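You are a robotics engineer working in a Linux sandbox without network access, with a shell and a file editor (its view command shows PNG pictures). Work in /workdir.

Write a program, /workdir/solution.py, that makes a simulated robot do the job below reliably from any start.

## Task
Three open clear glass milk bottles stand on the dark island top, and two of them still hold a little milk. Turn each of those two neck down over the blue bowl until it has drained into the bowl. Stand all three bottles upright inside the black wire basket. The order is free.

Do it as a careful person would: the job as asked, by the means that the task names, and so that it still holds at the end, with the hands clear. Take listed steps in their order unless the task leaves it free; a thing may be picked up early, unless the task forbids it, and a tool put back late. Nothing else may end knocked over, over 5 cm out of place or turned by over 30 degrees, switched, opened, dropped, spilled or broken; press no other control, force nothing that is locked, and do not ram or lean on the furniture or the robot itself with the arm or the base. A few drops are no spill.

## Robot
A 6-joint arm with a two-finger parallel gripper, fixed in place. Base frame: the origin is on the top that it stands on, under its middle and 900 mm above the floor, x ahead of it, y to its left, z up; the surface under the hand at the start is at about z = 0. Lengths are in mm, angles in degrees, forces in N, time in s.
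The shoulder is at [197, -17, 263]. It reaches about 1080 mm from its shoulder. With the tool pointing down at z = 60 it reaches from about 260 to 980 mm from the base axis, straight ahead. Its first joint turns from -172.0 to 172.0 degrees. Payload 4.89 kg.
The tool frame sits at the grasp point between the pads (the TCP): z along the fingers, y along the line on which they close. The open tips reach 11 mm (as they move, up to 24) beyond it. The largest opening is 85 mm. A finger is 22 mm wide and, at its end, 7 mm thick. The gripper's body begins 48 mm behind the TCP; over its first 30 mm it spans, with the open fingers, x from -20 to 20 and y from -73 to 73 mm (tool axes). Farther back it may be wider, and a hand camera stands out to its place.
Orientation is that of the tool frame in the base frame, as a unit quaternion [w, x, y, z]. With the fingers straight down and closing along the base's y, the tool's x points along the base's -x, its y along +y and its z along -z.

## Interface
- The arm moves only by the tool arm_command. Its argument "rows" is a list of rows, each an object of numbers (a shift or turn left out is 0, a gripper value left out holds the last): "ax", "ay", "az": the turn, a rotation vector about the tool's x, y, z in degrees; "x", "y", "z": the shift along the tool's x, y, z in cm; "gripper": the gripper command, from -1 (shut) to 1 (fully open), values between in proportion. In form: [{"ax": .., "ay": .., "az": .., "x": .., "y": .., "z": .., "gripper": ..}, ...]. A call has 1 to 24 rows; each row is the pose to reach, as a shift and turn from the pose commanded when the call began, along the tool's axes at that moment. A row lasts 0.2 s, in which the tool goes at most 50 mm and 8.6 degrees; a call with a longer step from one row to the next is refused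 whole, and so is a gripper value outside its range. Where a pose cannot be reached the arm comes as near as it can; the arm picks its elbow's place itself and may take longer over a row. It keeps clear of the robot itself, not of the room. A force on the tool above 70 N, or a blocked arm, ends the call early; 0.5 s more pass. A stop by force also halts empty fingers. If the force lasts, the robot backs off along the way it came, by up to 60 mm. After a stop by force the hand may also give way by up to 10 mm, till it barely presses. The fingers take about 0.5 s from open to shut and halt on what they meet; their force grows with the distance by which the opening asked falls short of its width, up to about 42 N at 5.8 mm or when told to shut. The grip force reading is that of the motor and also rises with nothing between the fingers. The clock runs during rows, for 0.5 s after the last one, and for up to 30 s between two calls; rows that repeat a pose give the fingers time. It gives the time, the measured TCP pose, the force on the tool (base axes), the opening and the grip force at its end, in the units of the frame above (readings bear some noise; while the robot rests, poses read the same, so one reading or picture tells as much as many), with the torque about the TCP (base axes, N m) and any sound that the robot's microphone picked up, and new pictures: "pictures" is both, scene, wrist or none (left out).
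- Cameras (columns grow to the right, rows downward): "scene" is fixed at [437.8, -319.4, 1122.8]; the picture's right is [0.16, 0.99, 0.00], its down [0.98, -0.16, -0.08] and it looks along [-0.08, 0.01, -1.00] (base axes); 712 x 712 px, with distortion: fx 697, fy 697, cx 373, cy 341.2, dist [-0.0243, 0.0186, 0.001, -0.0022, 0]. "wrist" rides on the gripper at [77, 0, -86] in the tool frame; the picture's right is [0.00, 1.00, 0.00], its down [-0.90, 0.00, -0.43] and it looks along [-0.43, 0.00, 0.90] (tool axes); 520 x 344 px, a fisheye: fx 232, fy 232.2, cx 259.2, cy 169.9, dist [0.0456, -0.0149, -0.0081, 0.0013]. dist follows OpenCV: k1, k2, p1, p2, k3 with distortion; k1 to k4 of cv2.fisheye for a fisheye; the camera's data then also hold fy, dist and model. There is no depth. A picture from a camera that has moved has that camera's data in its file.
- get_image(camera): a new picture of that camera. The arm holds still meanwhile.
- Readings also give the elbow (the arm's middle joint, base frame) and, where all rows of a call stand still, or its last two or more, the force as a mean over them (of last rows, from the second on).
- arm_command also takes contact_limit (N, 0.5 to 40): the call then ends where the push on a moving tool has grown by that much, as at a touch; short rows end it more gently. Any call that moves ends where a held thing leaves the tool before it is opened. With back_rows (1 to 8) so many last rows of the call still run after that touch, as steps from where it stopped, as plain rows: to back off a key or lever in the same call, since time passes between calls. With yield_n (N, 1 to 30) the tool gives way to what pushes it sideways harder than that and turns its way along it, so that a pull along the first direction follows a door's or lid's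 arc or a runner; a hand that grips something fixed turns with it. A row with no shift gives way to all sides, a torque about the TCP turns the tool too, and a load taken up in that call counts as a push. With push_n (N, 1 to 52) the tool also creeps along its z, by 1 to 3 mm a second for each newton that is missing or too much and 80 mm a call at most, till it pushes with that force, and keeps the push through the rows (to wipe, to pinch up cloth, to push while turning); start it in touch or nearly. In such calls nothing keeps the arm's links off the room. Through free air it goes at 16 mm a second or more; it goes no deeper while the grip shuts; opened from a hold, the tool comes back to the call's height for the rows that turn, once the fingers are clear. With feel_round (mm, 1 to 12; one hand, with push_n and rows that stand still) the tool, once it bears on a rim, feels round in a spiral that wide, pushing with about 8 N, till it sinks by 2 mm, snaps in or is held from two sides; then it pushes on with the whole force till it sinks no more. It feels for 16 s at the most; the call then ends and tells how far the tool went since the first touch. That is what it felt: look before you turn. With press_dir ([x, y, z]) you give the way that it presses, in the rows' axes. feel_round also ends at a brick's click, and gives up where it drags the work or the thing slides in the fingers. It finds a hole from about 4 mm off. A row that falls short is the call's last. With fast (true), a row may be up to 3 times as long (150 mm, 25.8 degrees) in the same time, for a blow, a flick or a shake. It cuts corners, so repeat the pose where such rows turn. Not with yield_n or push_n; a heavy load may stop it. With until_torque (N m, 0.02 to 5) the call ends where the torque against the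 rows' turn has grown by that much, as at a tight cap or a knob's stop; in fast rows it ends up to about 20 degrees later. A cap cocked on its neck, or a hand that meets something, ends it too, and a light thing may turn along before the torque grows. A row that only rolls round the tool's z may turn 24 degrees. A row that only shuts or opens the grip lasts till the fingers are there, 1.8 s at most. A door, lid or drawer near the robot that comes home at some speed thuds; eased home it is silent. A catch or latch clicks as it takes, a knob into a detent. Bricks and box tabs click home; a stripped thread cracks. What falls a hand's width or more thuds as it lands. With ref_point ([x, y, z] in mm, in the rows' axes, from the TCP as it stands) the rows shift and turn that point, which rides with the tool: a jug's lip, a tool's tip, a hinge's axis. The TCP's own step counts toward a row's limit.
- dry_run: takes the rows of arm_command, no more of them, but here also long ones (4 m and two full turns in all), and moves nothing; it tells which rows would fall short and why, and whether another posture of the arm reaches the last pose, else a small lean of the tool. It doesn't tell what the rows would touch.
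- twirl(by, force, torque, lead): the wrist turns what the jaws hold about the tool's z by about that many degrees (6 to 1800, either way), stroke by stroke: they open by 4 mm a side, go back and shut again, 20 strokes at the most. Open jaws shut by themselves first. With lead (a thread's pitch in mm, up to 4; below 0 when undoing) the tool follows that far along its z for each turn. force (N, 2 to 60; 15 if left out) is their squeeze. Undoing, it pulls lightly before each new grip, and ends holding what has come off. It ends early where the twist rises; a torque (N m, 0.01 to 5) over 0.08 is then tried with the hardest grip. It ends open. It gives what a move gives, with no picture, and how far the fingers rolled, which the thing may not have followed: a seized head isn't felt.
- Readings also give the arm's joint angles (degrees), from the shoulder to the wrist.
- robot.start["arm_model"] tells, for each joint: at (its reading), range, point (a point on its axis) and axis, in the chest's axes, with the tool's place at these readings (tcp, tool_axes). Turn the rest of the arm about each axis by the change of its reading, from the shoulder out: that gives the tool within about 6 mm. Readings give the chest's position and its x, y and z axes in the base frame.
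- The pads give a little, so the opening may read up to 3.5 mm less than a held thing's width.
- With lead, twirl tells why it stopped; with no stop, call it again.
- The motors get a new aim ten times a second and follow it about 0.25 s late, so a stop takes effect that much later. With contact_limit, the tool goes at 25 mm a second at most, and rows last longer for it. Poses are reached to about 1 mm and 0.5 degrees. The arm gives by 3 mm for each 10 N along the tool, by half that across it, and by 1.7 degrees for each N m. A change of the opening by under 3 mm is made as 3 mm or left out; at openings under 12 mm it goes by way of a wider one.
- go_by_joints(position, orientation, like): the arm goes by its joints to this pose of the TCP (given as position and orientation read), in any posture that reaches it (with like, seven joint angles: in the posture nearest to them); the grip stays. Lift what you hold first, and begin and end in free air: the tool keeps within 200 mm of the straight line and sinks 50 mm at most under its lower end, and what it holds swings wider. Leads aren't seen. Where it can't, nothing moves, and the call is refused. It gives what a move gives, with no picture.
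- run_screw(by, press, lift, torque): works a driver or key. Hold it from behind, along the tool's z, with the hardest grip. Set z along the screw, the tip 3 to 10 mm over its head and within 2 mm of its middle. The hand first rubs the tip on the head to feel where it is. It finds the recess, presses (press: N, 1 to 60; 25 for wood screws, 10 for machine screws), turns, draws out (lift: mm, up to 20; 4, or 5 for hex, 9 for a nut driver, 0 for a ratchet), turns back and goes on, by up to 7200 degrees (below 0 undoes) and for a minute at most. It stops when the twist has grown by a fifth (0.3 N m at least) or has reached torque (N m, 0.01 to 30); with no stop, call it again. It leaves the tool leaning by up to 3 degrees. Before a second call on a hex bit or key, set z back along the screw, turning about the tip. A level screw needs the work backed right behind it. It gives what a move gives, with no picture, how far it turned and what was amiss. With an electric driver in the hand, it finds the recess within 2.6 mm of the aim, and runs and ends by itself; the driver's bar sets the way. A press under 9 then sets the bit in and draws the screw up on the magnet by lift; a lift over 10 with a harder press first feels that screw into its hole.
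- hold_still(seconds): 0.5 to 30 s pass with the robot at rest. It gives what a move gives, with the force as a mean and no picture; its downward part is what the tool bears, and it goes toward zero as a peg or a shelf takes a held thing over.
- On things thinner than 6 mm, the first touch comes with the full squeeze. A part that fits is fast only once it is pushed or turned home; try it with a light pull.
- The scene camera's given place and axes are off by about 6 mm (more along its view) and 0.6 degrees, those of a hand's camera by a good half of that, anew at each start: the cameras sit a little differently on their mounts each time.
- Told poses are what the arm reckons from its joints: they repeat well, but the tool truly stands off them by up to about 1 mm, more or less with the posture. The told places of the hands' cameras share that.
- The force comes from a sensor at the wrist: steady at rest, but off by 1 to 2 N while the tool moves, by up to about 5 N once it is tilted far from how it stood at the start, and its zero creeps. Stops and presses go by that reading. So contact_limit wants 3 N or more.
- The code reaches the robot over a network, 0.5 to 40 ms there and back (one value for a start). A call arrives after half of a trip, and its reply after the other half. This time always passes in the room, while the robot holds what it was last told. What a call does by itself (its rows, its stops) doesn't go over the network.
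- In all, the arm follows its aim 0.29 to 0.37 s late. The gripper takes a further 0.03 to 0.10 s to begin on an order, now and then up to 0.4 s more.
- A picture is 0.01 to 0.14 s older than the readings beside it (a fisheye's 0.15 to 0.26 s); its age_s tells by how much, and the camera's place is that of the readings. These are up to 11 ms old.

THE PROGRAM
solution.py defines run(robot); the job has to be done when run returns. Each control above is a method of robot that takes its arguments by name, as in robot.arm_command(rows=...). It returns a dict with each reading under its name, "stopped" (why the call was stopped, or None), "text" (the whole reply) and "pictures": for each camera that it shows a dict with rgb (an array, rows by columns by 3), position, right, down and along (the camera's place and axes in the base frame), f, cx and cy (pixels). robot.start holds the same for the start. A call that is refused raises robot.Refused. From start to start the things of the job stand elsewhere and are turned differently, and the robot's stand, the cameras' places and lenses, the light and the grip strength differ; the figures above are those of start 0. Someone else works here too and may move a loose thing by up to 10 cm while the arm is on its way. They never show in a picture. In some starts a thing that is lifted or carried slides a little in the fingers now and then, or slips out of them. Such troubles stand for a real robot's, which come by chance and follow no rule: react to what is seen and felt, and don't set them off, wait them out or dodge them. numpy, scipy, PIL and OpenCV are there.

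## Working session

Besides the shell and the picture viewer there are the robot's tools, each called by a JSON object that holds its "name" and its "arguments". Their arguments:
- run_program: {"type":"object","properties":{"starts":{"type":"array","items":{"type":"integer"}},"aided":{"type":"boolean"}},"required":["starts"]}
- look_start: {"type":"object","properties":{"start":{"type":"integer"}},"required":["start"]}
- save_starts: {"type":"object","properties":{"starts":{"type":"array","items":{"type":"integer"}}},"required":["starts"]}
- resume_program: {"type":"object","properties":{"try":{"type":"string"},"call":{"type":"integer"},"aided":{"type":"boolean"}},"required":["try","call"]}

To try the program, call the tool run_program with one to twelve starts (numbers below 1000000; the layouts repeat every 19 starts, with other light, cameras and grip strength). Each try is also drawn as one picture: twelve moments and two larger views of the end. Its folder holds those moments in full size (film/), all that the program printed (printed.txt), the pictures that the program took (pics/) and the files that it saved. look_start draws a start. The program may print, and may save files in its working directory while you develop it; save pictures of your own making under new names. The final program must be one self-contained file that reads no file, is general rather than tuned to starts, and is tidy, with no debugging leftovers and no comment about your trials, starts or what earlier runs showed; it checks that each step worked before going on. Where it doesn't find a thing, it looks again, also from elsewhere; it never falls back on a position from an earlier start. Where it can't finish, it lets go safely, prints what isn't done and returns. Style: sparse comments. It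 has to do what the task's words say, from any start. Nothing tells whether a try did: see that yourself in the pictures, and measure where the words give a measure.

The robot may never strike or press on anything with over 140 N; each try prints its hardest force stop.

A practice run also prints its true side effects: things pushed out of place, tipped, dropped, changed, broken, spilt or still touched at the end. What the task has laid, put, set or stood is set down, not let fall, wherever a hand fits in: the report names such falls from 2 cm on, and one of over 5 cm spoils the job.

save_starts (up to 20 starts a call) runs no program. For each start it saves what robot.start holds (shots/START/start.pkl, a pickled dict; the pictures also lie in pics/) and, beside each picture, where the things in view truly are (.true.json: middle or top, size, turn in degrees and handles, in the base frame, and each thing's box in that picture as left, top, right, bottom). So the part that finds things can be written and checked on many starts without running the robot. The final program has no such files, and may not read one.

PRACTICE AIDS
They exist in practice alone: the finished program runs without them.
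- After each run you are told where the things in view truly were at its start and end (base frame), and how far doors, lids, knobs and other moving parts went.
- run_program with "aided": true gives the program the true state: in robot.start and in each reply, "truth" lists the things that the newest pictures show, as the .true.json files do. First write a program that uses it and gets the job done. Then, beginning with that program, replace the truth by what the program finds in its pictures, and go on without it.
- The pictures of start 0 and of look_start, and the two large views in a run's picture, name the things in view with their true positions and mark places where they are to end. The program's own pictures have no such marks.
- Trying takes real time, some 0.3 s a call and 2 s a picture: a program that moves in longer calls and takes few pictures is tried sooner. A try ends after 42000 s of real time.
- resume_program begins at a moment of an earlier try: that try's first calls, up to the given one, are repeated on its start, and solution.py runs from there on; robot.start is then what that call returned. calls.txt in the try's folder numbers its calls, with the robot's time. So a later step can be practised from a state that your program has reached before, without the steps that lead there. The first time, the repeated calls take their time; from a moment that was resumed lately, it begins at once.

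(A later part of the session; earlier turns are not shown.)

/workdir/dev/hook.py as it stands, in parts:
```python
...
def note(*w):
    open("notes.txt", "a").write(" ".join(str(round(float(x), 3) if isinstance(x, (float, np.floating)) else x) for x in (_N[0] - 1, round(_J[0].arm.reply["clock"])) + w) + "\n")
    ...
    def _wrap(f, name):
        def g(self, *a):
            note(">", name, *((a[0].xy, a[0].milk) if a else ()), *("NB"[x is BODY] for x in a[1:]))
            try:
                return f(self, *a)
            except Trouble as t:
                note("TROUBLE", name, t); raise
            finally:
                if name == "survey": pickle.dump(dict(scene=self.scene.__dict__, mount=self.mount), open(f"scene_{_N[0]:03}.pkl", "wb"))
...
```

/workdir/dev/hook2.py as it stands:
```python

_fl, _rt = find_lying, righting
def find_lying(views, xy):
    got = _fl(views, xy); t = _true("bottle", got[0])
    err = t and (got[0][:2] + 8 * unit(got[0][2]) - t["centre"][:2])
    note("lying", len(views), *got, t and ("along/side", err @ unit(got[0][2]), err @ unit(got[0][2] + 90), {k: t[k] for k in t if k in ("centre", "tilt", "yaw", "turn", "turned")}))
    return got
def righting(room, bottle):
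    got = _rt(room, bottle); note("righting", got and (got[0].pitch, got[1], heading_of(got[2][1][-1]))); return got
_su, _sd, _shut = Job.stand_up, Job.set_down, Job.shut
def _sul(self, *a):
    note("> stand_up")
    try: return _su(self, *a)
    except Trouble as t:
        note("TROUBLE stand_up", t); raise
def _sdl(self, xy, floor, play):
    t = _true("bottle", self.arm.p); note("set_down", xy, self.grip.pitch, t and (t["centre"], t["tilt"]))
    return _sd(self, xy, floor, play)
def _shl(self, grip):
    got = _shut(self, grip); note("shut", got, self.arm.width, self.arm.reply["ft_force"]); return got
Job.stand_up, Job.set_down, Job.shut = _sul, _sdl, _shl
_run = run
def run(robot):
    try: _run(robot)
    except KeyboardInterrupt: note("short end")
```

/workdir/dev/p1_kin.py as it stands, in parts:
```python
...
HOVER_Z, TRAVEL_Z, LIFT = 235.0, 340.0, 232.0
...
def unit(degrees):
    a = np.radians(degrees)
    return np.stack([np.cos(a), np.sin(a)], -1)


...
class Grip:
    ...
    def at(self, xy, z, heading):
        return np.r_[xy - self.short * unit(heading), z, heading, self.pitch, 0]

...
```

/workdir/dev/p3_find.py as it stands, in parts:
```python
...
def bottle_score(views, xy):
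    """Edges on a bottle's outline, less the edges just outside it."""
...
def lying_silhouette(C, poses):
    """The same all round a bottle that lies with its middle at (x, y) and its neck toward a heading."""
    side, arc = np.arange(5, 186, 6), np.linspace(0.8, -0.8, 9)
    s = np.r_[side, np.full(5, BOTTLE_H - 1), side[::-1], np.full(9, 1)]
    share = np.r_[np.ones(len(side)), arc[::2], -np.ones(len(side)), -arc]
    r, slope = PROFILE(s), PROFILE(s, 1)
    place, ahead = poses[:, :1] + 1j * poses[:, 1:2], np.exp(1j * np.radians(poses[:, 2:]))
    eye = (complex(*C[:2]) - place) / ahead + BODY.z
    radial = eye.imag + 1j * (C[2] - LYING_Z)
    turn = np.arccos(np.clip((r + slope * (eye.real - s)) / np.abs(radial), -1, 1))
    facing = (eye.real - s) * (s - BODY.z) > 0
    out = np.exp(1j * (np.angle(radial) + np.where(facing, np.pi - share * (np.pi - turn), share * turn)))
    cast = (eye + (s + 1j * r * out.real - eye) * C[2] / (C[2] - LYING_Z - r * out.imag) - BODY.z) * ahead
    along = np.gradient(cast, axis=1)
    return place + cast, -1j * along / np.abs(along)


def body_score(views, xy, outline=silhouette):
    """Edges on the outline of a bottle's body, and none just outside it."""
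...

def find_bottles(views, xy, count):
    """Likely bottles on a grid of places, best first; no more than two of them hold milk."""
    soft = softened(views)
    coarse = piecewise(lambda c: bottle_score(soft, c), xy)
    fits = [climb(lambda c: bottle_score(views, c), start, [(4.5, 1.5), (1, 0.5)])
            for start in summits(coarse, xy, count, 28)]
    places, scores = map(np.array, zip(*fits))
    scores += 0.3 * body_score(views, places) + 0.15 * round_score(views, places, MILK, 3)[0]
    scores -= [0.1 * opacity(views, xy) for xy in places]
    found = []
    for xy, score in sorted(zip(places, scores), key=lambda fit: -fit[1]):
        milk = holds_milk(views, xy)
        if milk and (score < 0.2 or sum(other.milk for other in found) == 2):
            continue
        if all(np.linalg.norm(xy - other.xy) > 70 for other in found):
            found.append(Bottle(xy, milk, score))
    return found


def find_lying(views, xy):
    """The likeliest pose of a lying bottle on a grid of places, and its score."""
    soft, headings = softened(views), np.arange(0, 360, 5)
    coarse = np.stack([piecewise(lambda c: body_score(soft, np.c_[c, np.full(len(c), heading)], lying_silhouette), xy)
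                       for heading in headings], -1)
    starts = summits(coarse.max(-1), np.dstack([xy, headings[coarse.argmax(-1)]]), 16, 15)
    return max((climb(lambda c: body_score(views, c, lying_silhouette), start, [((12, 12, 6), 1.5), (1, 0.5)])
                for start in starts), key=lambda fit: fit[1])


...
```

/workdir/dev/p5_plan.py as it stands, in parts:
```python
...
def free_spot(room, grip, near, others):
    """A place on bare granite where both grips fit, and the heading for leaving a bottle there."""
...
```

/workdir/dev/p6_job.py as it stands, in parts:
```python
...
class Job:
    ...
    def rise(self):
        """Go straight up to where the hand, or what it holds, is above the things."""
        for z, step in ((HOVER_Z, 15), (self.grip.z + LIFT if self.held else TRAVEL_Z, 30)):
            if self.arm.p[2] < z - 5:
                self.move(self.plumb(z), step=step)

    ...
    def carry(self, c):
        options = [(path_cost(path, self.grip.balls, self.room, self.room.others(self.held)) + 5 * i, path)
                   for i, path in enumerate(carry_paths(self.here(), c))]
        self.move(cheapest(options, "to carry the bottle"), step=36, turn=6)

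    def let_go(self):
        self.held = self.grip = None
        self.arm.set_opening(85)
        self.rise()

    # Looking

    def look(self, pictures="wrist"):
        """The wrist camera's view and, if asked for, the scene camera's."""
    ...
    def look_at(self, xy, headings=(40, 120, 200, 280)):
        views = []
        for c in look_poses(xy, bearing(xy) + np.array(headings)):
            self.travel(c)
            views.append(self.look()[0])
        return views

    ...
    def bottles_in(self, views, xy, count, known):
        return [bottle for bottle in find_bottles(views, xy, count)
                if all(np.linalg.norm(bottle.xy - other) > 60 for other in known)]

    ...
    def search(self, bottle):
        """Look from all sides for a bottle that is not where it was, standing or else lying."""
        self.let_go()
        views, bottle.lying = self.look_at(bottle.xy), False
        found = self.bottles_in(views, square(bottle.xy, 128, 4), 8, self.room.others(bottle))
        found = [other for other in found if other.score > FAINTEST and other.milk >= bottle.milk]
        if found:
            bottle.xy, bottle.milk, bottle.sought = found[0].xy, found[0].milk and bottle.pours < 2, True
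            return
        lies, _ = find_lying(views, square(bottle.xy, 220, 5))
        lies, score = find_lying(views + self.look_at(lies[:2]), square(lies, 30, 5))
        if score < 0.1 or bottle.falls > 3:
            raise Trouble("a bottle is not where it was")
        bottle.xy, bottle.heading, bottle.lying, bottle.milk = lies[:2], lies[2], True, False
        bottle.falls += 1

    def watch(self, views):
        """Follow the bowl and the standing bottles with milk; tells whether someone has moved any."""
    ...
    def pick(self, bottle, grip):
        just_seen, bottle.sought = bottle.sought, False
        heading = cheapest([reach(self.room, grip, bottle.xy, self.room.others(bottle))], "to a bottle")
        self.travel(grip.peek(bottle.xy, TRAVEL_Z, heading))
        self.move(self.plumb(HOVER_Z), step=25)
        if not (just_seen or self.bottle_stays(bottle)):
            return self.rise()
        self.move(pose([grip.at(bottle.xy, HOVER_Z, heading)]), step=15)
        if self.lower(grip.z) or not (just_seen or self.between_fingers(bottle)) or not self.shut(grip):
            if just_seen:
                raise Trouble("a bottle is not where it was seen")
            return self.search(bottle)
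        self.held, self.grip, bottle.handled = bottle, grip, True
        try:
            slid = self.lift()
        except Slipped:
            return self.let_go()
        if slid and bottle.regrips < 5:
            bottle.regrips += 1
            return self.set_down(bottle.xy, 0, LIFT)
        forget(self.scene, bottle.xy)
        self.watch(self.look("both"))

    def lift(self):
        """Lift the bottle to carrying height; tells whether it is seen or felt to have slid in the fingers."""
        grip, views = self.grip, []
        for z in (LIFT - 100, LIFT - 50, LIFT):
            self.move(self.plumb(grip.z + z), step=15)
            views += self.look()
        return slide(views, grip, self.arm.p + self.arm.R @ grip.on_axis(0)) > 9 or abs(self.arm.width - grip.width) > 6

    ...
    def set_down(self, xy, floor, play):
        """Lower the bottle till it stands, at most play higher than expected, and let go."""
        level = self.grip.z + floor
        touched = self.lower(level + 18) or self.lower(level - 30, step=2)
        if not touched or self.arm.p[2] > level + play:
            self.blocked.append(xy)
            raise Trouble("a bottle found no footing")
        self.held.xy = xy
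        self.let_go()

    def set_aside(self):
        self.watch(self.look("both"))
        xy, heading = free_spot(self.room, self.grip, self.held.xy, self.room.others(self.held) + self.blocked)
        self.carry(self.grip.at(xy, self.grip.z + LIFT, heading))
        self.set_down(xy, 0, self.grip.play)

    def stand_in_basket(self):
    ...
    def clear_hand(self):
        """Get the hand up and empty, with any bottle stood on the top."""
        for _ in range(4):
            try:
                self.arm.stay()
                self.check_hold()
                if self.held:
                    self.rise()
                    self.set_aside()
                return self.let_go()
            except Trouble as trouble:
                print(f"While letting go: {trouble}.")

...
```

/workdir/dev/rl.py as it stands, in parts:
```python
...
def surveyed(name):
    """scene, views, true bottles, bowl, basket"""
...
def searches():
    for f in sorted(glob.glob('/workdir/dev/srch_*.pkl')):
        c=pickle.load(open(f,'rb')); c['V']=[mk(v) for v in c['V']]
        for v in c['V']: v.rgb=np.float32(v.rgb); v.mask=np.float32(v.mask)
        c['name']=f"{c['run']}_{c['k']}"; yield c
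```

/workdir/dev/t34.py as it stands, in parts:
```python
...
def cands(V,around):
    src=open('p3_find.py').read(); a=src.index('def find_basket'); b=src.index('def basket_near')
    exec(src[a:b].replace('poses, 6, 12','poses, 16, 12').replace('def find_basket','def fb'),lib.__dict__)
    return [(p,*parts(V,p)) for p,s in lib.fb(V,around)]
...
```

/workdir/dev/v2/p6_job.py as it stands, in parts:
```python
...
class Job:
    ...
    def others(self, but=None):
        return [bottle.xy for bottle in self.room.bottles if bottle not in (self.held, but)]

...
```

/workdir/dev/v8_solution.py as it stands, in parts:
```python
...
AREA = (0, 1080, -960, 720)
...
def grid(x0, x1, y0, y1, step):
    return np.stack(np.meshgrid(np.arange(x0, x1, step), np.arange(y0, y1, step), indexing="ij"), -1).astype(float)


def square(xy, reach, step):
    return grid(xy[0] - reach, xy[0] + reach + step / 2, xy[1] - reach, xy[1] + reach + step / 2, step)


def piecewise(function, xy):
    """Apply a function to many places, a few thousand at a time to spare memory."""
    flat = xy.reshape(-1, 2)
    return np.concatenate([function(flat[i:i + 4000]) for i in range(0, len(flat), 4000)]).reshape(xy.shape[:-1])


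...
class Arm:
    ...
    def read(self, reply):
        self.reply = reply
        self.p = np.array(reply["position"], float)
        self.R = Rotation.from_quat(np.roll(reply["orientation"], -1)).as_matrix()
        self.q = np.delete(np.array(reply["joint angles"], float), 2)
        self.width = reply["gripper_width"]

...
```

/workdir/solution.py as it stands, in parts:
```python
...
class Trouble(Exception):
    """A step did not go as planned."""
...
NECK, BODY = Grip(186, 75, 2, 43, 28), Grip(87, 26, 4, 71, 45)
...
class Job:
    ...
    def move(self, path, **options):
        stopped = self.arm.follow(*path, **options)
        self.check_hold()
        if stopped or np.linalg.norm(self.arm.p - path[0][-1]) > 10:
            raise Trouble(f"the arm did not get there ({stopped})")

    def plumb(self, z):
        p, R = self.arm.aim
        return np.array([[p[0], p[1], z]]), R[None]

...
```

```bash
cd /workdir/runs; for s in 0 1 6 11; do echo "=== $s"; cat 023_start$s/notes.txt | cut -c1-230 | head -90; cat 023_start$s/printed.txt; done
```

```text
=== 0
-1 0 > survey
11 74 bowl found [389.  -35.5] 0.682
11 74 basket found [ 324.5 -610.    -1.5] 0.112
11 74 found 12 [(0.42, array([ 470. , -299.5]), 'M'), (0.38, array([ 383., -193.]), 'M'), (0.33, array([ 540.5, -160. ]), ''), (0.1, array([ 40.5, -36. ]), ''), (0.08, array([312., 317.]), '')]
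11 74 > pick [ 540.5 -160. ] False N
12 102 hover shift [ 1.  -0.5] 0.523 False ('err', array([ 0.5, -0.5]), 0)
13 109 grasp shift [1. 0.] 0.371 False ('err', array([0.5, 0. ]), 0)
13 111 shut True 43.5 [0.4, 1.2, -0.4]
13 111 TOPPLE 107.945 42
13 122 > pick [ 540.5 -160. ] False N
14 127 moved bowl [389.  -35.5] [380. -31.] [379.0, -30.0, 30.0]
14 129 > pick [ 540.5 -160. ] False N
15 134 hover shift [-5.5 20.5] 0.165 False ('err', array([ -26. , -125.5]), 89)
15 134 > search [ 540.5 -160. ] False
19 158 found 4 [(0.04, array([ 464. , -177.5]), ''), (0.02, array([638.5, -41. ]), ''), (0.01, array([ 550.5, -252. ]), '')]
19 158 lying 4 [565.5 -23.  114. ] 0.155 ('along/side', -2.0522240126245017, -0.4503247717094826, {'centre': [561.0, -14.0, 37.0], 'yaw': -155.0, 'tilt': 89})
23 206 lying 8 [565.5 -23.  114. ] 0.129 ('along/side', -2.0522240126245017, -0.4503247717094826, {'centre': [561.0, -14.0, 37.0], 'yaw': -155.0, 'tilt': 89})
23 212 righting None
23 212 > pick [ 383. -193.] True B
24 237 hover shift [-2.  -2.5] 0.779 True ('err', array([-2. , -1.5]), 0)
25 248 grasp shift [-0.5 -2. ] 0.735 True ('err', array([-0.5, -1. ]), 0)
25 251 shut True 73.3 [-0.5, -1.8, 0.2]
28 261 slide 31.5 73.6 ('true', 28.2, 1)
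28 261 set_down [ 383. -193.] 26 ([382.0, -192.0, 299.0], 1)
28 272 touch set_down 29.4 73.6 [0.4, -0.7, -2.0] stopped in row 21
28 278 righting None
28 278 > pick [ 383. -193.] True B
29 295 hover shift [-3.5  1. ] 0.778 True ('err', array([-1.5, -1. ]), 0)
30 307 grasp shift [1. 0.] 0.738 True ('err', array([-0.5, -1. ]), 0)
30 309 shut True 73.3 [-0.3, -0.2, 0.0]
33 319 slide 1.0 73.3 ('true', 0.1, 1)
34 321 > drain
35 338 aslant 0.497 0.417 (array([379., -29.]), 0.5066369272047474)
36 344 preflow 0.627 0.625
36 374 > set_aside
37 381 set_down [ 379.5 -192. ] 26 ([382.0, -191.0, 326.0], 0)
37 394 touch set_down 1.5 70.0 [0.4, -0.7, -3.3] stopped in row 12
37 400 righting None
37 400 > pick [ 379.5 -192. ] False N
38 407 hover shift [ 3.5 -6.5] 0.424 False ('err', array([ 1. , -6.5]), 0)
38 407 > search [ 379.5 -192. ] False
42 429 found 4 [(0.35, array([ 469. , -300.5]), 'M'), (0.04, array([ 387.5, -169. ]), ''), (0.02, array([ 297., -103.]), ''), (-0.02, array([460.5, -71.5]), ''), (-0.05, array([386.5, -80. ]), '')]
42 429 lying 4 [588.5 -74.5 289.5] 0.093 ('along/side', 74.20949884000551, 5.727326021391802, {'centre': [561.0, -14.0, 37.0], 'yaw': -155.0, 'tilt': 89})
46 473 lying 8 [584.5 -67.5 295.5] 0.095 ('along/side', 66.40532348771245, -1.821589497022087, {'centre': [561.0, -14.0, 37.0], 'yaw': -155.0, 'tilt': 89})
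46 473 TROUBLE search a bottle is not where it was
46 473 TROUBLE pick a bottle is not where it was
46 473 > clear_hand
46 480 > survey
58 555 bowl found [378.5 -31.5] 0.492
58 555 basket found [ 324.  -610.     0.5] 0.095
58 555 found 12 [(0.4, array([ 469., -300.]), 'M'), (0.21, array([ 380.5, -191.5]), ''), (0.08, array([320.5, 332. ]), ''), (0.07, array([207. , 248.5]), ''), (0.07, array([390.5, 300. ]), '')]
58 555 righting None
58 555 > pick [ 380.5 -191.5] False N
59 576 hover shift [-11.  22.] 0.337 False ('err', array([-12.5,  22.5]), 0)
59 576 > search [ 380.5 -191.5] False
63 598 found 4 [(0.38, array([ 469., -300.]), 'M'), (0.22, array([ 381. , -191.5]), ''), (0.02, array([ 408.5, -126.5]), ''), (0.01, array([ 457.5, -190.5]), ''), (0.01, array([ 303.5, -106. ]), '')]
63 600 righting None
63 600 > pick [ 381.  -191.5] False N
63 614 shut True 44.0 [0.1, 1.5, 0.3]
63 614 TOPPLE 256.642 5
63 624 righting None
63 624 > pick [ 381.  -191.5] False N
64 629 hover shift [-30.   32.5] 0.257 False ('err', array([-48., 161.]), 91)
64 629 > search [ 381.  -191.5] False
68 651 found 4 [(0.32, array([ 472.5, -300.5]), 'M'), (0.03, array([ 296.5, -102. ]), '')]
68 651 lying 4 [587.5 -70.  290.5] 0.087 ('along/side', 69.73413820128616, 5.210199664552368, {'centre': [561.0, -14.0, 37.0], 'yaw': -155.0, 'tilt': 89})
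72 690 lying 8 [570.5 -36.5 115. ] 0.094 ('along/side', -16.406798694861283, 0.8989869123175261, {'centre': [561.0, -14.0, 37.0], 'yaw': -155.0, 'tilt': 89})
72 690 TROUBLE search a bottle is not where it was
72 690 TROUBLE pick a bottle is not where it was
72 690 > clear_hand
72 697 > survey
84 771 bowl found [378.5 -31.5] 0.474
84 771 basket found [ 325.  -610.    -0.5] 0.092
84 771 found 12 [(0.34, array([ 471.5, -300. ]), 'M'), (0.12, array([ 494.5, -472.5]), ''), (0.08, array([301.5, 323. ]), ''), (0.05, array([147.5,  82.5]), ''), (0.02, array([217.5, 172. ]), '')]
86 799 found 14 [(0.34, array([ 472., -300.]), 'M'), (0.08, array([301.5, 323. ]), ''), (0.05, array([147.5,  82.5]), ''), (0.03, array([217.5, 172. ]), ''), (0.02, array([ 456., -752.]), '')]
86 799 righting None
86 799 > pick [ 472. -300.] True N
87 814 hover shift [0.  0.5] 0.676 True ('err', array([-1. ,  0.5]), 0)
88 820 grasp shift [1. 1.] 0.61 True ('err', array([0., 1.]), 0)
88 823 shut True 41.1 [-0.3, 1.5, 0.1]
91 834 slide -1.538 41.1 ('true', 0.1, 0)
92 835 > set_aside
93 840 set_down [ 472. -156.] 75 ([473.0, -157.0, 326.0], 0)
93 854 touch set_down 0.2 41.1 [0.3, 1.1, -3.1] stopped in row 13
93 860 righting None
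93 860 > pick [ 472. -156.] True B
94 871 hover shift [ 2. -2.] 0.795 True ('err', array([ 1., -1.]), 0)
95 882 grasp shift [0. 2.] 0.765 True ('err', array([1., 1.]), 0)
95 884 shut True 73.3 [-0.6, 0.9, -1.4]
95 887 TROUBLE pick the arm did not get there (stopped in row 7: the held thing left the tool; the commanded pose is now the measured one)
Looking afresh: a bottle is not where it was.
Looking afresh: a bottle is not where it was.
Looking afresh: the arm did not get there (stopped in row 7: the held thing left the tool; the commanded pose is now the measured one).
While letting go: a bottle found no footing.
While letting go: a bottle found no footing.
While letting go: a bottle found no footing.
While letting go: a bottle found no footing.
While letting go: there is no free way to set the bottle down.
While letting go: there is no free way to set the bottle down.
While letting go: there is no free way to set the bottle down.
While letting go: there is no free way to set the bottle down.
Not done: 3 of the bottles are not in the basket, 1 hold milk and 1 were not found. One is still in the hand, for want of a place to stand it.
=== 1
-1 0 > survey
11 70 bowl found [206. 346.] 0.697
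11 70 basket found [ 574.5 -247.5   40.5] 0.097
11 70 found 12 [(0.49, array([497.5, 140. ]), 'M'), (0.4, array([454. , 275.5]), ''), (0.4, array([270.5, 184.5]), 'M'), (0.18, array([ 872., -323.]), ''), (0.17, array([1047. , -255.5]), '')]
11 70 > pick [454.  275.5] False N
12 102 hover shift [2. 0.] 0.533 False ('err', array([2. , 1.5]), 0)
13 108 grasp shift [ 0.5 -0.5] 0.515 False ('err', array([0.5, 1. ]), 0)
13 111 shut True 43.9 [-1.0, 0.2, -0.2]
13 111 TOPPLE 243.596 15
13 120 > pick [454.  275.5] False N
14 125 hover shift [-8.5 10. ] 0.078 False ('err', array([ 59.5, 120.5]), 91)
14 125 > search [454.  275.5] False
18 149 found 4 [(0.29, array([498., 142.]), 'M'), (0.04, array([449.5, 391. ]), ''), (0.03, array([559., 203.]), ''), (0.03, array([425.5, 239.5]), ''), (-0.01, array([565. , 285.5]), '')]
18 149 lying 4 [391.5 174.  237.5] 0.26 ('along/side', -2.545670858223527, -0.19704352315053203, {'centre': [386.0, 165.0, 34.0], 'yaw': -35.0, 'tilt': 91})
22 194 lying 8 [391.5 174.  237.5] 0.305 ('along/side', -2.545670858223527, -0.19704352315053203, {'centre': [386.0, 165.0, 34.0], 'yaw': -35.0, 'tilt': 91})
22 199 righting None
22 199 > pick [270.5 184.5] True B
23 218 hover shift [-1.   0.5] 0.79 True ('err', array([-0.5,  1. ]), 0)
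24 230 grasp shift [-1.  1.] 0.749 True ('err', array([-0.5,  1.5]), 0)
24 232 shut True 69.1 [-1.1, -0.3, 3.1]
27 242 slide -2.0 69.1 ('true', -0.2, 0)
28 243 > drain
29 258 aslant 0.6 0.417 (array([205.5, 348.5]), 0.6346232674338601)
30 264 preflow 0.615 0.438
30 293 > set_aside
31 300 set_down [334.5 328.5] 26 ([334.0, 328.0, 327.0], 0)
31 313 touch set_down 0.7 69.1 [-3.9, 0.1, -2.7] stopped in row 13
31 319 righting None
31 319 > pick [334.5 328.5] False N
32 326 hover shift [-3.5 -1. ] 0.785 False ('err', array([-2. , -0.5]), 0)
33 332 grasp shift [ 0.5 -0.5] 0.622 False ('err', array([-1.5, -1. ]), 0)
33 335 shut True 43.2 [-1.0, -0.2, 0.5]
36 345 slide -4.5 43.2 ('true', -0.2, 0)
37 347 > stand_in_basket
38 354 basket 0.123 0.715
39 364 basket 0.132 0.705
39 364 set_down [ 633.11 -223.74] 75 ([633.0, -226.0, 226.0], 1)
39 377 touch set_down 4.9 43.2 [-0.9, -0.1, -2.6] stopped in row 13
39 382 short end
=== 6
-1 0 > survey
11 70 bowl found [391.   99.5] 0.763
11 70 basket found [ 326.5 -560.5   -0.5] 0.085
11 70 found 12 [(0.4, array([ 471., -250.]), 'M'), (0.39, array([401.5, -99.5]), 'M'), (0.34, array([495.5, -32. ]), ''), (0.08, array([ 212., -796.]), ''), (0.05, array([ 611. , -421.5]), '')]
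11 70 > pick [495.5 -32. ] False N
12 99 hover shift [1. 0.] 0.668 False ('err', array([ 2.5, -1. ]), 0)
13 106 grasp shift [-1.5  1.5] 0.364 False ('err', array([0. , 0.5]), 0)
13 108 shut True 40.7 [-0.4, 1.3, 0.2]
13 108 TOPPLE 282.253 41
13 118 > pick [495.5 -32. ] False N
14 123 hover shift [-27.5   4.5] 0.26 False ('err', array([68. , 72.5]), 0)
14 123 > search [495.5 -32. ] False
18 147 found 4 [(0.32, array([ 401. , -100.5]), 'M'), (0.02, array([395.5,  37. ]), ''), (0.02, array([507. , -47.5]), ''), (0.01, array([ 550.5, -134. ]), ''), (0.0, array([600.,  47.]), '')]
18 147 lying 4 [ 526.  -147.5  280. ] 0.286 ('along/side', 2.5835573584328673, 0.9550649771681425, {'centre': [526.0, -153.0, 34.0], 'yaw': -172.0, 'tilt': 91})
22 195 lying 8 [ 526.  -146.5  279.5] 0.293 ('along/side', 1.5891435900080095, 1.0728094380944089, {'centre': [526.0, -153.0, 34.0], 'yaw': -172.0, 'tilt': 91})
22 201 righting (17, array([ 526. , -146.5,  340. ,  279.5,  107. ,    0. ]), -170.50000000000003)
22 201 > stand_up
22 218 shut True 68.0 [-1.8, 2.7, 0.1]
22 233 > set_aside
23 242 set_down [ 302.  -162.5] 17 ([302.0, -162.0, 325.0], 1)
23 255 touch set_down 3.0 68.0 [-4.0, 5.2, -3.7] stopped in row 12
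23 261 > pick [ 302.  -162.5] False N
24 267 hover shift [ 3.  -2.5] 0.293 False ('err', array([ 2., -2.]), 0)
25 274 grasp shift [-0.5  1. ] 0.392 False ('err', array([ 1.5, -1. ]), 0)
25 277 shut True 40.7 [-0.6, 0.8, 0.4]
25 277 TOPPLE 228.488 3
25 286 > pick [ 305. -165.] False N
26 292 hover shift [ -4.5 -36.5] 0.292 False ('err', array([ -99.5, -101.5]), 0)
26 292 > search [ 305. -165.] False
30 312 found 4 [(0.22, array([401.5, -95.5]), 'M'), (-0.0, array([ 386. , -199.5]), ''), (-0.03, array([ 274., -186.]), ''), (-0.03, array([ 381.5, -282.5]), '')]
30 312 lying 4 [ 213.5 -311.   268.5] 0.159 ('along/side', 83.91344761664904, 42.501746681216325, {'centre': [173.0, -234.0, 35.0], 'yaw': 130.0, 'tilt': 90})
34 356 lying 8 [ 213.5 -314.5  268.5] 0.043 ('along/side', 87.4122482540635, 42.593366000293884, {'centre': [173.0, -234.0, 35.0], 'yaw': 130.0, 'tilt': 90})
34 356 TROUBLE search a bottle is not where it was
34 356 TROUBLE pick a bottle is not where it was
34 356 > clear_hand
34 363 > survey
46 440 bowl found [390.5  99.5] 0.754
46 440 basket found [ 326.  -560.5   -0.5] 0.073
46 440 found 12 [(0.4, array([ 401., -100.]), 'M'), (0.35, array([ 470. , -250.5]), 'M'), (0.05, array([419. , 304.5]), ''), (0.05, array([334.5, 292.5]), ''), (0.04, array([315. ,  71.5]), '')]
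52 514 found 18 [(0.41, array([ 401., -100.]), 'M'), (0.36, array([ 470.5, -250.5]), 'M'), (0.08, array([ 212. , -812.5]), ''), (0.04, array([ 452.5, -358.5]), ''), (0.04, array([ 629.5, -386.5]), '')]
52 514 TROUBLE survey a bottle was not found
52 514 > clear_hand
52 521 > survey
64 596 bowl found [390.5  99.5] 0.758
64 596 basket found [ 326.5 -560.5   -0.5] 0.09
64 596 found 12 [(0.39, array([ 471., -250.]), 'M'), (0.34, array([400., -99.]), 'M'), (0.06, array([413. , 283.5]), ''), (0.05, array([699.5, 173. ]), ''), (0.03, array([305., 337.]), '')]
68 647 found 16 [(0.39, array([400.5, -99.5]), 'M'), (0.38, array([ 471., -250.]), 'M'), (0.06, array([668. ,  19.5]), ''), (0.05, array([ 204.5, -452. ]), ''), (0.04, array([ 346.5, -789.5]), '')]
68 647 > pick [400.5 -99.5] True B
69 669 hover shift [ 1.5 -0.5] 0.785 True ('err', array([2., 0.]), 0)
70 680 grasp shift [1.5 0. ] 0.737 True ('err', array([2. , 0.5]), 0)
70 682 shut True 73.3 [-0.3, 2.9, -2.3]
73 692 slide 2.5 73.3 ('true', 0.8, 0)
74 694 > drain
75 706 aslant 0.607 0.625 (array([390.5, 102. ]), 0.6536142216172329)
76 712 preflow 0.672 0.667
76 741 > set_aside
77 745 set_down [400.5 -99.5] 26 ([400.0, -99.0, 323.0], 0)
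77 758 touch set_down 5.3 68.0 [-1.2, 3.4, -5.7] stopped in row 9:
77 764 > pick [400.5 -99.5] False N
78 770 hover shift [-5.   3.5] 0.578 False ('err', array([0.5, 1. ]), 0)
79 776 grasp shift [-1.  1.] 0.65 False ('err', array([-0.5,  2. ]), 0)
79 778 shut True 41.2 [-0.8, 1.3, 0.0]
82 789 slide 0.423 40.7 ('true', 0.6, 0)
83 791 > stand_in_basket
84 797 basket 0.086 0.987
85 808 basket 0.112 0.9
85 808 set_down [ 391.32 -576.02] 75 ([392.0, -576.0, 222.0], 1)
85 820 touch set_down 8.8 40.7 [-0.1, 1.1, -2.1] stopped in row 11
85 824 short end
Looking afresh: a bottle is not where it was.
Looking afresh: a bottle was not found.
=== 11
-1 0 > survey
11 67 bowl found [390.   49.5] 0.719
11 67 basket found [ 325.5 -610.    -1.5] 0.111
11 67 found 12 [(0.46, array([ 581.5, -135.5]), ''), (0.4, array([ 422., -340.]), 'M'), (0.32, array([375.5, -84. ]), 'M'), (0.05, array([ 259.5, -637. ]), ''), (0.05, array([ 644., -275.]), '')]
11 67 > pick [ 581.5 -135.5] False N
12 94 hover shift [ 1.  -1.5] 0.67 False ('err', array([ 1.5, -1. ]), 0)
13 100 grasp shift [ 0.5 -0.5] 0.576 False ('err', array([1., 0.]), 0)
13 102 shut True 43.7 [0.5, -0.8, 1.0]
13 102 TOPPLE 183.75 15
13 115 > pick [ 581.5 -135.5] False N
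14 120 hover shift [-7.5 13. ] 0.058 False ('err', array([120. ,  28.5]), 91)
14 120 > search [ 581.5 -135.5] False
18 143 found 4 [(0.05, array([664.5, -31. ]), ''), (0.03, array([ 656. , -134.5]), ''), (0.01, array([ 485.5, -166.5]), ''), (-0.01, array([ 590.5, -258.5]), ''), (-0.01, array([ 694. , -213.5]), '')]
18 143 lying 4 [ 464.  -150.5  182.5] 0.342 ('along/side', -2.0122919095012373, -0.06333023713757067, {'centre': [454.0, -151.0, 34.0], 'yaw': -89.0, 'tilt': 91})
22 186 lying 8 [ 462.5 -150.5  182.5] 0.376 ('along/side', -0.5137195771284507, -0.12875931818557432, {'centre': [454.0, -151.0, 34.0], 'yaw': -89.0, 'tilt': 91})
22 191 righting (17, array([ 462.5, -150.5,  340. ,  182.5,  107. ,    0. ]), -177.50000000000003)
22 191 > stand_up
22 208 shut True 68.1 [0.0, -1.0, 1.2]
22 211 > search [ 462.5 -150.5] False
26 239 found 4 [(0.03, array([ 559.5, -279.5]), ''), (0.01, array([567., -83.]), ''), (-0.0, array([382.5, -26. ]), '')]
26 239 lying 4 [ 460.5 -148.5  181.5] 0.398 ('along/side', -0.5101757364461635, -0.2773246018708469, {'centre': [452.0, -149.0, 34.0], 'yaw': -91.0, 'tilt': 91})
30 286 lying 8 [ 460.5 -148.5  181.5] 0.401 ('along/side', -0.5101757364461635, -0.2773246018708469, {'centre': [452.0, -149.0, 34.0], 'yaw': -91.0, 'tilt': 91})
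30 286 righting (8, array([ 460.5, -148.5,  340. ,  181.5,   98. ,    0. ]), 136.5)
30 286 > stand_up
30 308 shut True 68.1 [0.6, -0.9, 0.0]
30 320 > set_aside
31 328 set_down [ 364.5 -180.5] 8 ([368.0, -174.0, 319.0], 49)
31 332 touch set_down 177.1 68.1 [3.1, 1.0, -4.7] stopped in row 14
31 332 TROUBLE set_aside a bottle found no footing
31 332 TROUBLE stand_up a bottle found no footing
31 332 > clear_hand
31 334 > set_aside
32 343 set_down [ 220.5 -212.5] 8 ([217.0, -207.0, 318.0], 49)
32 352 touch set_down 67.4 68.1 [4.9, 1.8, -3.8] stopped in row 13
32 352 TROUBLE set_aside a bottle found no footing
32 356 > set_aside
33 357 TROUBLE set_aside there is no free way to set the bottle down
33 363 > set_aside
34 364 TROUBLE set_aside there is no free way to set the bottle down
34 371 > set_aside
35 371 TROUBLE set_aside there is no free way to set the bottle down
35 371 > clear_hand
35 377 > set_aside
36 378 TROUBLE set_aside there is no free way to set the bottle down
36 384 > set_aside
37 385 TROUBLE set_aside there is no free way to set the bottle down
37 391 > set_aside
38 392 TROUBLE set_aside there is no free way to set the bottle down
38 398 > set_aside
39 399 TROUBLE set_aside there is no free way to set the bottle down
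39 399 end 313 MB
Looking afresh: a bottle found no footing.
While letting go: a bottle found no footing.
While letting go: there is no free way to set the bottle down.
While letting go: there is no free way to set the bottle down.
While letting go: there is no free way to set the bottle down.
While letting go: there is no free way to set the bottle down.
While letting go: there is no free way to set the bottle down.
While letting go: there is no free way to set the bottle down.
While letting go: there is no free way to set the bottle down.
Not done: 3 of the bottles are not in the basket, 2 hold milk and 0 were not found. One is still in the hand, for want of a place to stand it.
```

```bash
cd /workdir/dev; python3 - <<'E'
import re
def sub(f,a,b):
    s=open(f).read(); assert s.count(a)==1,(f,a,s.count(a)); open(f,'w').write(s.replace(a,b))
sub('p6_job.py','''        try:
            slid = self.lift()
        except Slipped:
            return self.let_go()
        if slid and bottle.regrips < 5:
            bottle.regrips += 1
''','''        try:
            regrip = self.lift() and bottle.regrips < 5
        except Slipped:
            return self.let_go()
        except Trouble:
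            regrip = True
        if regrip:
            bottle.regrips += 1
''')
sub('p6_job.py','''            self.blocked.append(xy)
''','''            self.blocked = [xy]
''')
sub('p6_job.py','''    def set_aside(self):
        self.watch(self.look("both"))
        xy, heading = free_spot(self.room, self.grip, self.held.xy, self.room.others(self.held) + self.blocked)
        self.carry(self.grip.at(xy, self.grip.z + LIFT, heading))
        self.set_down(xy, 0, self.grip.play)
''','''    def set_aside(self, play=0):
        self.watch(self.look("both"))
        blocked, self.blocked = self.blocked, []
        xy, heading = free_spot(self.room, self.grip, self.held.xy, self.room.others(self.held) + blocked)
        self.carry(self.grip.at(xy, self.grip.z + LIFT, heading))
        self.set_down(xy, 0, max(play, self.grip.play))
''')
sub('p6_job.py','''        """Get the hand up and empty, with any bottle stood on the top."""
        for _ in range(4):
''','''        """Get the hand up and empty; a bottle that keeps touching down early must be hanging low."""
        for play in (0, 120, 120, 120):
''')
sub('p6_job.py','''                    self.rise()
                    self.set_aside()
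''','''                    self.rise()
                    self.set_aside(play)
''')
sub('p3_find.py','coarse = piecewise(lambda c: bottle_score(soft, c), xy)','coarse = piecewise(lambda c: bottle_score(soft, c) + 0.3 * body_score(soft, c), xy)')
sub('p3_find.py','''a bottle that lies with its middle at (x, y) and its neck toward a heading.''','''a bottle that lies with its place of grip at (x, y) and its neck toward a heading.''')
E
cat lib.py; ls -la srch_* | head -3; grep -l "surveyed" t*.py; cat t58.py | head -40
```

```text
import glob,os,pickle,time,sys
exec(''.join(open(f).read() for f in sorted(glob.glob('/workdir/dev/p[0-9]_*.py'))))
def mk(d):
    v=View.__new__(View); v.__dict__.update(d); return v
def cache(n,compare=True):
    s,W,T=pickle.load(open(f'/workdir/dev/c_{n}.pkl','rb')); s=mk(s); W=[(g,mk(v)) for g,v in W]
    if compare:
        for g,v in W: v.compare(s)
    return s,W,T
-rw-r--r-- 1 agent agent  9194994 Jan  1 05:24 srch_019_start12_012.pkl
-rw-r--r-- 1 agent agent  9327174 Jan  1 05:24 srch_019_start14_029.pkl
-rw-r--r-- 1 agent agent  9854046 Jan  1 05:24 srch_019_start16_016.pkl
t31.py
t32.py
t34.py
t36.py
import pickle,numpy as np,itertools
np.set_printoptions(precision=2,suppress=True)
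D=sum((pickle.load(open(f,'rb')) for f in('ca.pkl','cb.pkl')),[])
f=lambda d,k=.3,n=1:d[5]+k*d[8][n]
S=[d for d in D if d[1]=='look_over']
for d in sorted((d for d in S if d[6]<7 and not d[4] and not d[7]),key=f)[:7]+sorted((d for d in S if d[6]>30),key=f)[-9:]+sorted((d for d in S if d[6]<7 and d[4]),key=f)[:4]: print(d[0],d[2],d[3],d[4],'%.2f e%.0f'%d[5:7],np.array(d[8]),'%.2f'%f(d))
for n,k in itertools.product(range(3),(0,.15,.25,.35,.5)):
    R=[]
    for key,g in itertools.groupby(S,lambda d:(d[0],d[2])):
        g=[d for d in g if not d[7]]; t=[f(d,k,n) for d in g if d[6]<7 and not (key[1]==0 and 0)]; fa=[f(d,k,n) for d in g if d[6]>30]
        if t: R.append(min(t)-max(fa))
    print(n,k,np.sort(R)[:8])
```

```bash
cd /workdir/dev; cat > t68.py <<'E'
from rl import *
import rl,lib
names=sys.argv[1:]
src=open('p3_find.py').read()
old=re_src=src[src.index('def find_bottles'):src.index('def find_lying')].replace(' + 0.3 * body_score(soft, c), xy)',', xy)').replace('def find_bottles','def find_old')
exec(old)
for n in names:
    try: s,V,B,_,_=surveyed(n)
    except Exception as e: print(n,'skip',repr(e)[:60]); continue
    out=[]
    for f in (find_old,find_bottles):
        t=time.time(); F=f(V,grid(*AREA,4),16); dt=time.time()-t
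        e=[np.linalg.norm(B[:,:2]-b.xy,axis=1).min() for b in F]
        tr=[b.score for b,d in zip(F,e) if d<8]; fa=[b.score for b,d in zip(F,e) if d>=8]
        out.append('%d true min %.2f false %.2f err %.1f %.0fs'%(len(tr),min(tr),max(fa+[-1]),max(d for d in e if d<8),dt))
    print(n,' | '.join(out),flush=True)
E
ls ../runs | tr '\n' ' ' | cut -c1-3000; (python3 t68.py $(seq 19 28) > o1.txt 2>&1 &) ; timeout 570 python3 t68.py $(seq 29 37) > o2.txt 2>&1; cat o1.txt o2.txt
```

```text
002_start0 003_start0 004_start0 005_start0 006_start0 006_start1 006_start14 006_start16 006_start4 006_start8 007_start19 007_start20 007_start21 007_start22 007_start23 007_start24 007_start25 007_start26 007_start27 007_start28 008_start29 008_start30 008_start31 008_start32 008_start33 008_start34 008_start35 008_start36 008_start37 009_start0 009_start1 009_start10 009_start11 009_start2 009_start3 009_start4 009_start5 009_start6 009_start7 009_start8 009_start9 010_start0 010_start1 011_start1 011_start10 011_start11 011_start3 011_start5 012_start1 012_start11 012_start3 012_start4 012_start5 013_start3 014_start0 014_start1 015_start0 015_start1 015_start10 015_start11 015_start2 015_start3 015_start4 015_start5 015_start6 015_start7 015_start8 015_start9 016_start0 016_start1 016_start10 016_start11 016_start3 016_start5 016_start7 016_start9 017_start40 017_start50 017_start51 017_start52 017_start53 017_start54 017_start55 017_start56 018_start0 018_start1 018_start3 018_start51 018_start56 018_start6 018_start7 018_start8 019_start1 019_start12 019_start14 019_start16 019_start2 019_start4 019_start5 019_start9 020_start10 020_start13 020_start15 020_start16 020_start17 020_start18 020_start4 020_start9 021_start57 021_start58 021_start59 021_start60 021_start61 021_start62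 021_start63 021_start64 022_start65 022_start66 022_start67 022_start68 022_start69 022_start70 022_start71 022_start72 023_start0 023_start1 023_start10 023_start11 023_start13 023_start17 023_start3 023_start6 
19 3 true min 0.29 false 0.04 err 2.1 3s | 3 true min 0.29 false 0.07 err 2.1 52s
20 3 true min 0.35 false 0.10 err 1.1 3s | 3 true min 0.35 false 0.09 err 1.1 51s
21 3 true min 0.31 false 0.06 err 1.0 3s | 3 true min 0.31 false 0.10 err 1.0 49s
22 3 true min 0.48 false 0.11 err 0.7 4s | 3 true min 0.48 false 0.11 err 0.7 50s
23 3 true min 0.30 false 0.07 err 2.1 3s | 3 true min 0.30 false 0.11 err 2.1 50s
24 3 true min 0.36 false 0.07 err 1.5 3s | 3 true min 0.36 false 0.09 err 1.5 52s
25 3 true min 0.29 false 0.04 err 1.5 3s | 3 true min 0.29 false 0.08 err 1.5 41s
26 3 true min 0.35 false 0.08 err 1.5 3s | 3 true min 0.35 false 0.10 err 1.5 41s
27 3 true min 0.30 false 0.14 err 1.1 2s | 3 true min 0.30 false 0.15 err 1.1 38s
29 3 true min 0.33 false 0.08 err 2.1 3s | 3 true min 0.33 false 0.10 err 2.1 53s
30 3 true min 0.35 false 0.17 err 1.1 4s | 3 true min 0.35 false 0.18 err 1.1 51s
31 3 true min 0.39 false 0.05 err 1.5 4s | 3 true min 0.39 false 0.08 err 1.5 51s
32 3 true min 0.30 false 0.12 err 1.1 3s | 3 true min 0.30 false 0.12 err 1.1 52s
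33 3 true min 0.31 false 0.10 err 1.1 3s | 3 true min 0.31 false 0.11 err 1.1 54s
34 3 true min 0.40 false 0.04 err 0.7 3s | 3 true min 0.40 false 0.07 err 0.7 54s
35 3 true min 0.39 false 0.07 err 1.0 2s | 3 true min 0.39 false 0.11 err 1.0 41s
36 3 true min 0.29 false 0.10 err 1.6 3s | 3 true min 0.29 false 0.10 err 1.6 39s
37 3 true min 0.43 false 0.13 err 0.5 2s | 3 true min 0.43 false 0.13 err 0.5 36s
```

```bash
cd /workdir/dev; pkill -f t68.py; git status 2>/dev/null | head -1; grep -n "coarse = piecewise" p3_find.py; grep -n "bottles_in\|find_bottles" p*_*.py; md5sum ../solution.py; tail -2 o1.txt
```

```text
139:    coarse = piecewise(lambda c: bottle_score(soft, c) + 0.3 * body_score(soft, c), xy)
p3_find.py:136:def find_bottles(views, xy, count):
p6_job.py:103:    def bottles_in(self, views, xy, count, known):
p6_job.py:104:        return [bottle for bottle in find_bottles(views, xy, count)
p6_job.py:128:        found = self.bottles_in(views, grid(*AREA, 4), 16, known)
p6_job.py:135:                found = self.bottles_in(views, grid(*AREA, 4), 16, known)
p6_job.py:142:        found = self.bottles_in(views, square(bottle.xy, 128, 4), 8, self.room.others(bottle))
e0d3cc05e5af8eb1cf4e194cbf551af7  ../solution.py
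27 3 true min 0.30 false 0.14 err 1.1 2s | 3 true min 0.30 false 0.15 err 1.1 38s
28 3 true min 0.40 false 0.10 err 1.5 2s | 3 true min 0.40 false 0.10 err 1.5 34s
```

```bash
cd /workdir/dev; python3 - <<'E'
def sub(f,a,b):
    s=open(f).read(); assert s.count(a)==1,(f,a,s.count(a)); open(f,'w').write(s.replace(a,b))
sub('p3_find.py','''    coarse = piecewise(lambda c: bottle_score(soft, c) + 0.3 * body_score(soft, c), xy)
''','''    coarse = piecewise(lambda c: bottle_score(soft, c), xy)
    if coarse.size < 10000:  # too slow for the whole top
        coarse += 0.3 * piecewise(lambda c: body_score(soft, c), xy)
''')
E
cat > t69.py <<'E'
from rl import *
part=int(sys.argv[1])
for i,c in enumerate(searches()):
    if i%2!=part: continue
    V=c['V']; t=c['t']; n=c['n']; xy=c['xy']
    F=find_bottles(V[:4],square(xy,128,4),8)
    up=' '.join('%.2f%s/%.0f'%(b.score,'M'*b.milk,np.linalg.norm(b.xy-t['centre'][:2])) for b in F[:3])
    t0=time.time(); p,s=find_lying(V[:4],square(xy,220,5)); t1=time.time()
    p2,s2=find_lying(V,square(p,80,4)); t2=time.time()
    def err(p):
        e=p[:2]+8*unit(p[2])-t['centre'][:2]; return '(%.0f,%.0f)'%(e@unit(p[2]),e@unit(p[2]+90))
    print(c['name'].ljust(16),len(V),'tilt',t['tilt'],'| up',up,'| lying %.2f %s h%.0f -> %.2f %s h%.0f  %.0f+%.0fs'%(s,err(p),p[2],s2,err(p2),p2[2],t1-t0,t2-t1),flush=True)
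E
(python3 t69.py 0 > o1.txt 2>&1 &) ; timeout 570 python3 t69.py 1 > o2.txt 2>&1; sleep 5; cat o1.txt o2.txt | sort
```

```text
019_start12_12   3 tilt 0 | up 0.24/0 0.05/212 0.03/102 | lying 0.14 (-320,38) h242 -> 0.20 (380,-200) h87  20+5s
019_start14_29   3 tilt 0 | up 0.28/2 0.04/184 0.04/122 | lying 0.10 (-122,102) h92 -> 0.11 (197,-92) h268  20+5s
019_start16_16   3 tilt 0 | up 0.28/1 0.08/87 0.05/134 | lying 0.13 (299,-63) h138 -> 0.11 (-367,54) h313  20+5s
019_start16_61   3 tilt 0 | up 0.31/1 0.06/72 0.05/85 | lying 0.14 (3,237) h134 -> 0.14 (3,237) h134  19+4s
019_start9_18    3 tilt 0 | up 0.27/1 0.05/71 0.04/143 | lying 0.13 (194,62) h52 -> 0.13 (194,62) h52  19+5s
019_start9_67    3 tilt 0 | up 0.16/3 0.06/112 0.05/145 | lying 0.07 (239,17) h40 -> 0.07 (239,17) h40  17+4s
019_start9_93    3 tilt 0 | up 0.35M/1 0.04/103 0.04/238 | lying 0.13 (-63,190) h87 -> 0.13 (-63,190) h87  20+4s
020_start13_29   4 tilt 0 | up 0.25/2 0.06/146 0.06/146 | lying 0.04 (181,187) h94 -> 0.13 (375,-12) h142  23+6s
020_start13_92   4 tilt 0 | up 0.29/0 0.03/109 0.01/93 | lying 0.06 (-182,191) h269 -> 0.17 (273,-249) h88  25+6s
020_start15_50   4 tilt 0 | up 0.30/0 0.08/71 0.08/179 | lying 0.13 (-92,-255) h274 -> 0.21 (302,137) h141  22+6s
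020_start16_23   4 tilt 0 | up 0.28M/3 0.10/173 0.02/106 | lying 0.07 (198,-52) h312 -> 0.11 (246,15) h316  23+6s
020_start16_35   4 tilt 0 | up 0.18/1 0.05/150 0.02/163 | lying 0.10 (198,-18) h311 -> 0.10 (198,-18) h311  25+6s
020_start17_12   4 tilt 0 | up 0.41M/214 0.31/2 0.06/107 | lying 0.08 (69,174) h270 -> 0.10 (120,215) h264  24+6s
020_start4_12    4 tilt 0 | up 0.26/1 0.03/104 0.01/157 | lying 0.12 (289,189) h267 -> 0.12 (289,189) h267  25+6s
023_start0_15    8 tilt 89 | up 0.04/190 0.02/277 0.01/174 | lying 0.10 (-5,-0) h114 -> 0.07 (-4,-1) h114  23+13s
023_start0_38    8 tilt 0 | up 0.35M/139 0.26/0 0.04/133 | lying 0.04 (173,-119) h268 -> 0.00 (143,-160) h270  28+12s
023_start0_59    4 tilt 0 | up 0.38M/139 0.22/1 0.02/105 | lying 0.05 (84,-241) h116 -> 0.05 (84,-241) h116  26+6s
023_start0_64    8 tilt 91 | up 0.31M/76 0.02/242 0.02/149 | lying 0.05 (35,-195) h270 -> 0.04 (102,-268) h274  22+12s
023_start10_17   8 tilt 91 | up 0.45M/123 0.04/236 0.04/220 | lying 0.21 (-1,1) h166 -> 0.20 (-0,1) h166  24+12s
023_start11_14   8 tilt 91 | up 0.05/216 0.03/128 0.03/203 | lying 0.28 (-1,-0) h182 -> 0.31 (-1,-0) h182  27+12s
023_start11_22   8 tilt 91 | up 0.04/127 0.03/45 0.01/133 | lying 0.31 (-1,-0) h182 -> 0.31 (-1,-0) h182  24+12s
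023_start13_14   8 tilt 91 | up 0.07/170 0.03/216 0.03/73 | lying 0.29 (-1,1) h234 -> 0.32 (-1,0) h234  25+12s
023_start13_26   8 tilt 91 | up 0.04/135 0.01/68 0.01/145 | lying 0.31 (-3,1) h259 -> 0.35 (-2,1) h259  24+12s
023_start17_17   8 tilt 91 | up 0.03/102 0.03/93 0.03/102 | lying 0.33 (-1,-0) h200 -> 0.35 (-2,-0) h200  23+13s
023_start17_27   4 tilt 0 | up 0.38M/160 0.38M/73 0.31/1 | lying 0.13 (205,-198) h264 -> 0.13 (205,-198) h264  22+6s
023_start1_14    8 tilt 91 | up 0.29M/114 0.04/235 0.03/95 | lying 0.22 (-3,-0) h238 -> 0.26 (-2,-0) h238  27+14s
023_start3_14    8 tilt 91 | up 0.07/59 0.05/171 0.03/154 | lying 0.28 (-1,0) h219 -> 0.30 (-1,0) h219  29+13s
023_start6_14    8 tilt 91 | up 0.32M/136 0.02/107 0.01/68 | lying 0.22 (1,1) h279 -> 0.23 (2,1) h280  26+14s
```

```bash
cd /workdir/dev; tail -1 o1.txt; tail -1 o2.txt; python3 - <<'E'
def sub(f,a,b):
    s=open(f).read()
    if b in s and a not in s: return
    assert s.count(a)==1,(f,a,s.count(a)); open(f,'w').write(s.replace(a,b))
sub('p6_job.py','square(lies, 30, 5))','square(lies, 80, 4))')
sub('p6_job.py','''        if score < 0.1 or bottle.falls > 3:
''','''        if score < 0.12 or bottle.falls > 3 or any(np.linalg.norm(lies[:2] - xy) < 50 for xy in others):
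''')
sub('p6_job.py','''        views, bottle.lying = self.look_at(bottle.xy), False
        found = self.bottles_in(views, square(bottle.xy, 128, 4), 8, self.room.others(bottle))
''','''        views, others, bottle.lying = self.look_at(bottle.xy), self.room.others(bottle), False
        found = self.bottles_in(views, square(bottle.xy, 128, 4), 8, others)
''')
E
sed -n '/def search/,/def watch/p' p6_job.py; cat ../runs/022_start67/printed.txt; cat ../runs/022_start67/calls.txt | wc -l; tail -60 ../runs/022_start67/calls.txt | cut -c1-160 | head -5
```

```text
023_start6_26    8 tilt 90 | up 0.23M/267 0.03/191 0.01/121 | lying 0.08 (90,43) h268 -> -0.01 (76,42) h268  26+11s
023_start6_14    8 tilt 91 | up 0.32M/136 0.02/107 0.01/68 | lying 0.22 (1,1) h279 -> 0.23 (2,1) h280  26+14s
    def search(self, bottle):
        """Look from all sides for a bottle that is not where it was, standing or else lying."""
        self.let_go()
        views, others, bottle.lying = self.look_at(bottle.xy), self.room.others(bottle), False
        found = self.bottles_in(views, square(bottle.xy, 128, 4), 8, others)
        found = [other for other in found if other.score > FAINTEST and other.milk >= bottle.milk]
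        if found:
            bottle.xy, bottle.milk, bottle.sought = found[0].xy, found[0].milk and bottle.pours < 2, True
            return
        lies, _ = find_lying(views, square(bottle.xy, 220, 5))
        lies, score = find_lying(views + self.look_at(lies[:2]), square(lies, 80, 4))
        if score < 0.12 or bottle.falls > 3 or any(np.linalg.norm(lies[:2] - xy) < 50 for xy in others):
            raise Trouble("a bottle is not where it was")
        bottle.xy, bottle.heading, bottle.lying, bottle.milk = lies[:2], lies[2], True, False
        bottle.falls += 1

    def watch(self, views):
Looking afresh: a bottle is not where it was.
Looking afresh: a bottle was not found.
Looking afresh: not all three bottles are seen in the basket.
Looking afresh: not all three bottles are seen in the basket.
Looking afresh: not all three bottles are seen in the basket.
Looking afresh: not all three bottles are seen in the basket.
Not done: 1 of the bottles are not in the basket, 0 hold milk and 1 were not found.
428
369 1143.6 s arm_command
370 1149.1 s arm_command
371 1150.0 s arm_command
372 1153.2 s arm_command
373 1154.1 s arm_command
```

```bash
cd /workdir/dev; cat > fall2.py <<'E'

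_SHORT = False
def _LIMIT(b): return 1 if not b.pours and not b.regrips else 0
_left = dict(lift=1, foot=2)
_lift1, _sd1 = Job.lift, Job.set_down
def _liftstop(self):
    if self.grip is BODY and _left["lift"]:
        _left["lift"] -= 1
        self.move(self.plumb(self.grip.z + 70), step=15); note("FAKE stop")
        raise Trouble("fake stop")
    return _lift1(self)
def _nofoot(self, xy, floor, play):
    if self.grip is BODY and self.held.pours and play < 100 and _left["foot"]:
        _left["foot"] -= 1; play = -20; note("FAKE footing")
    return _sd1(self, xy, floor, play)
Job.lift, Job.set_down = _liftstop, _nofoot
E
python3 - <<'E'
s=open('hook.py').read()
s=s.replace('''note(">", name, *((a[0].xy, a[0].milk) if a else ()), *("NB"[x is BODY] for x in a[1:]))''','''note(">", name, *((a[0].xy, a[0].milk) if a and isinstance(a[0], Bottle) else a), *("NB"[x is BODY] for x in a[1:]))''')
open('hook.py','w').write(s)
E
sh build.sh "hook.py hook2.py fall.py fall2.py"; python3 -m py_compile ../solution.py && echo ok; df -h /workdir | tail -1; du -sh ../runs
```

```text
ok
/dev/vda        252G   15G   67G  18% /
9.9G	../runs
```

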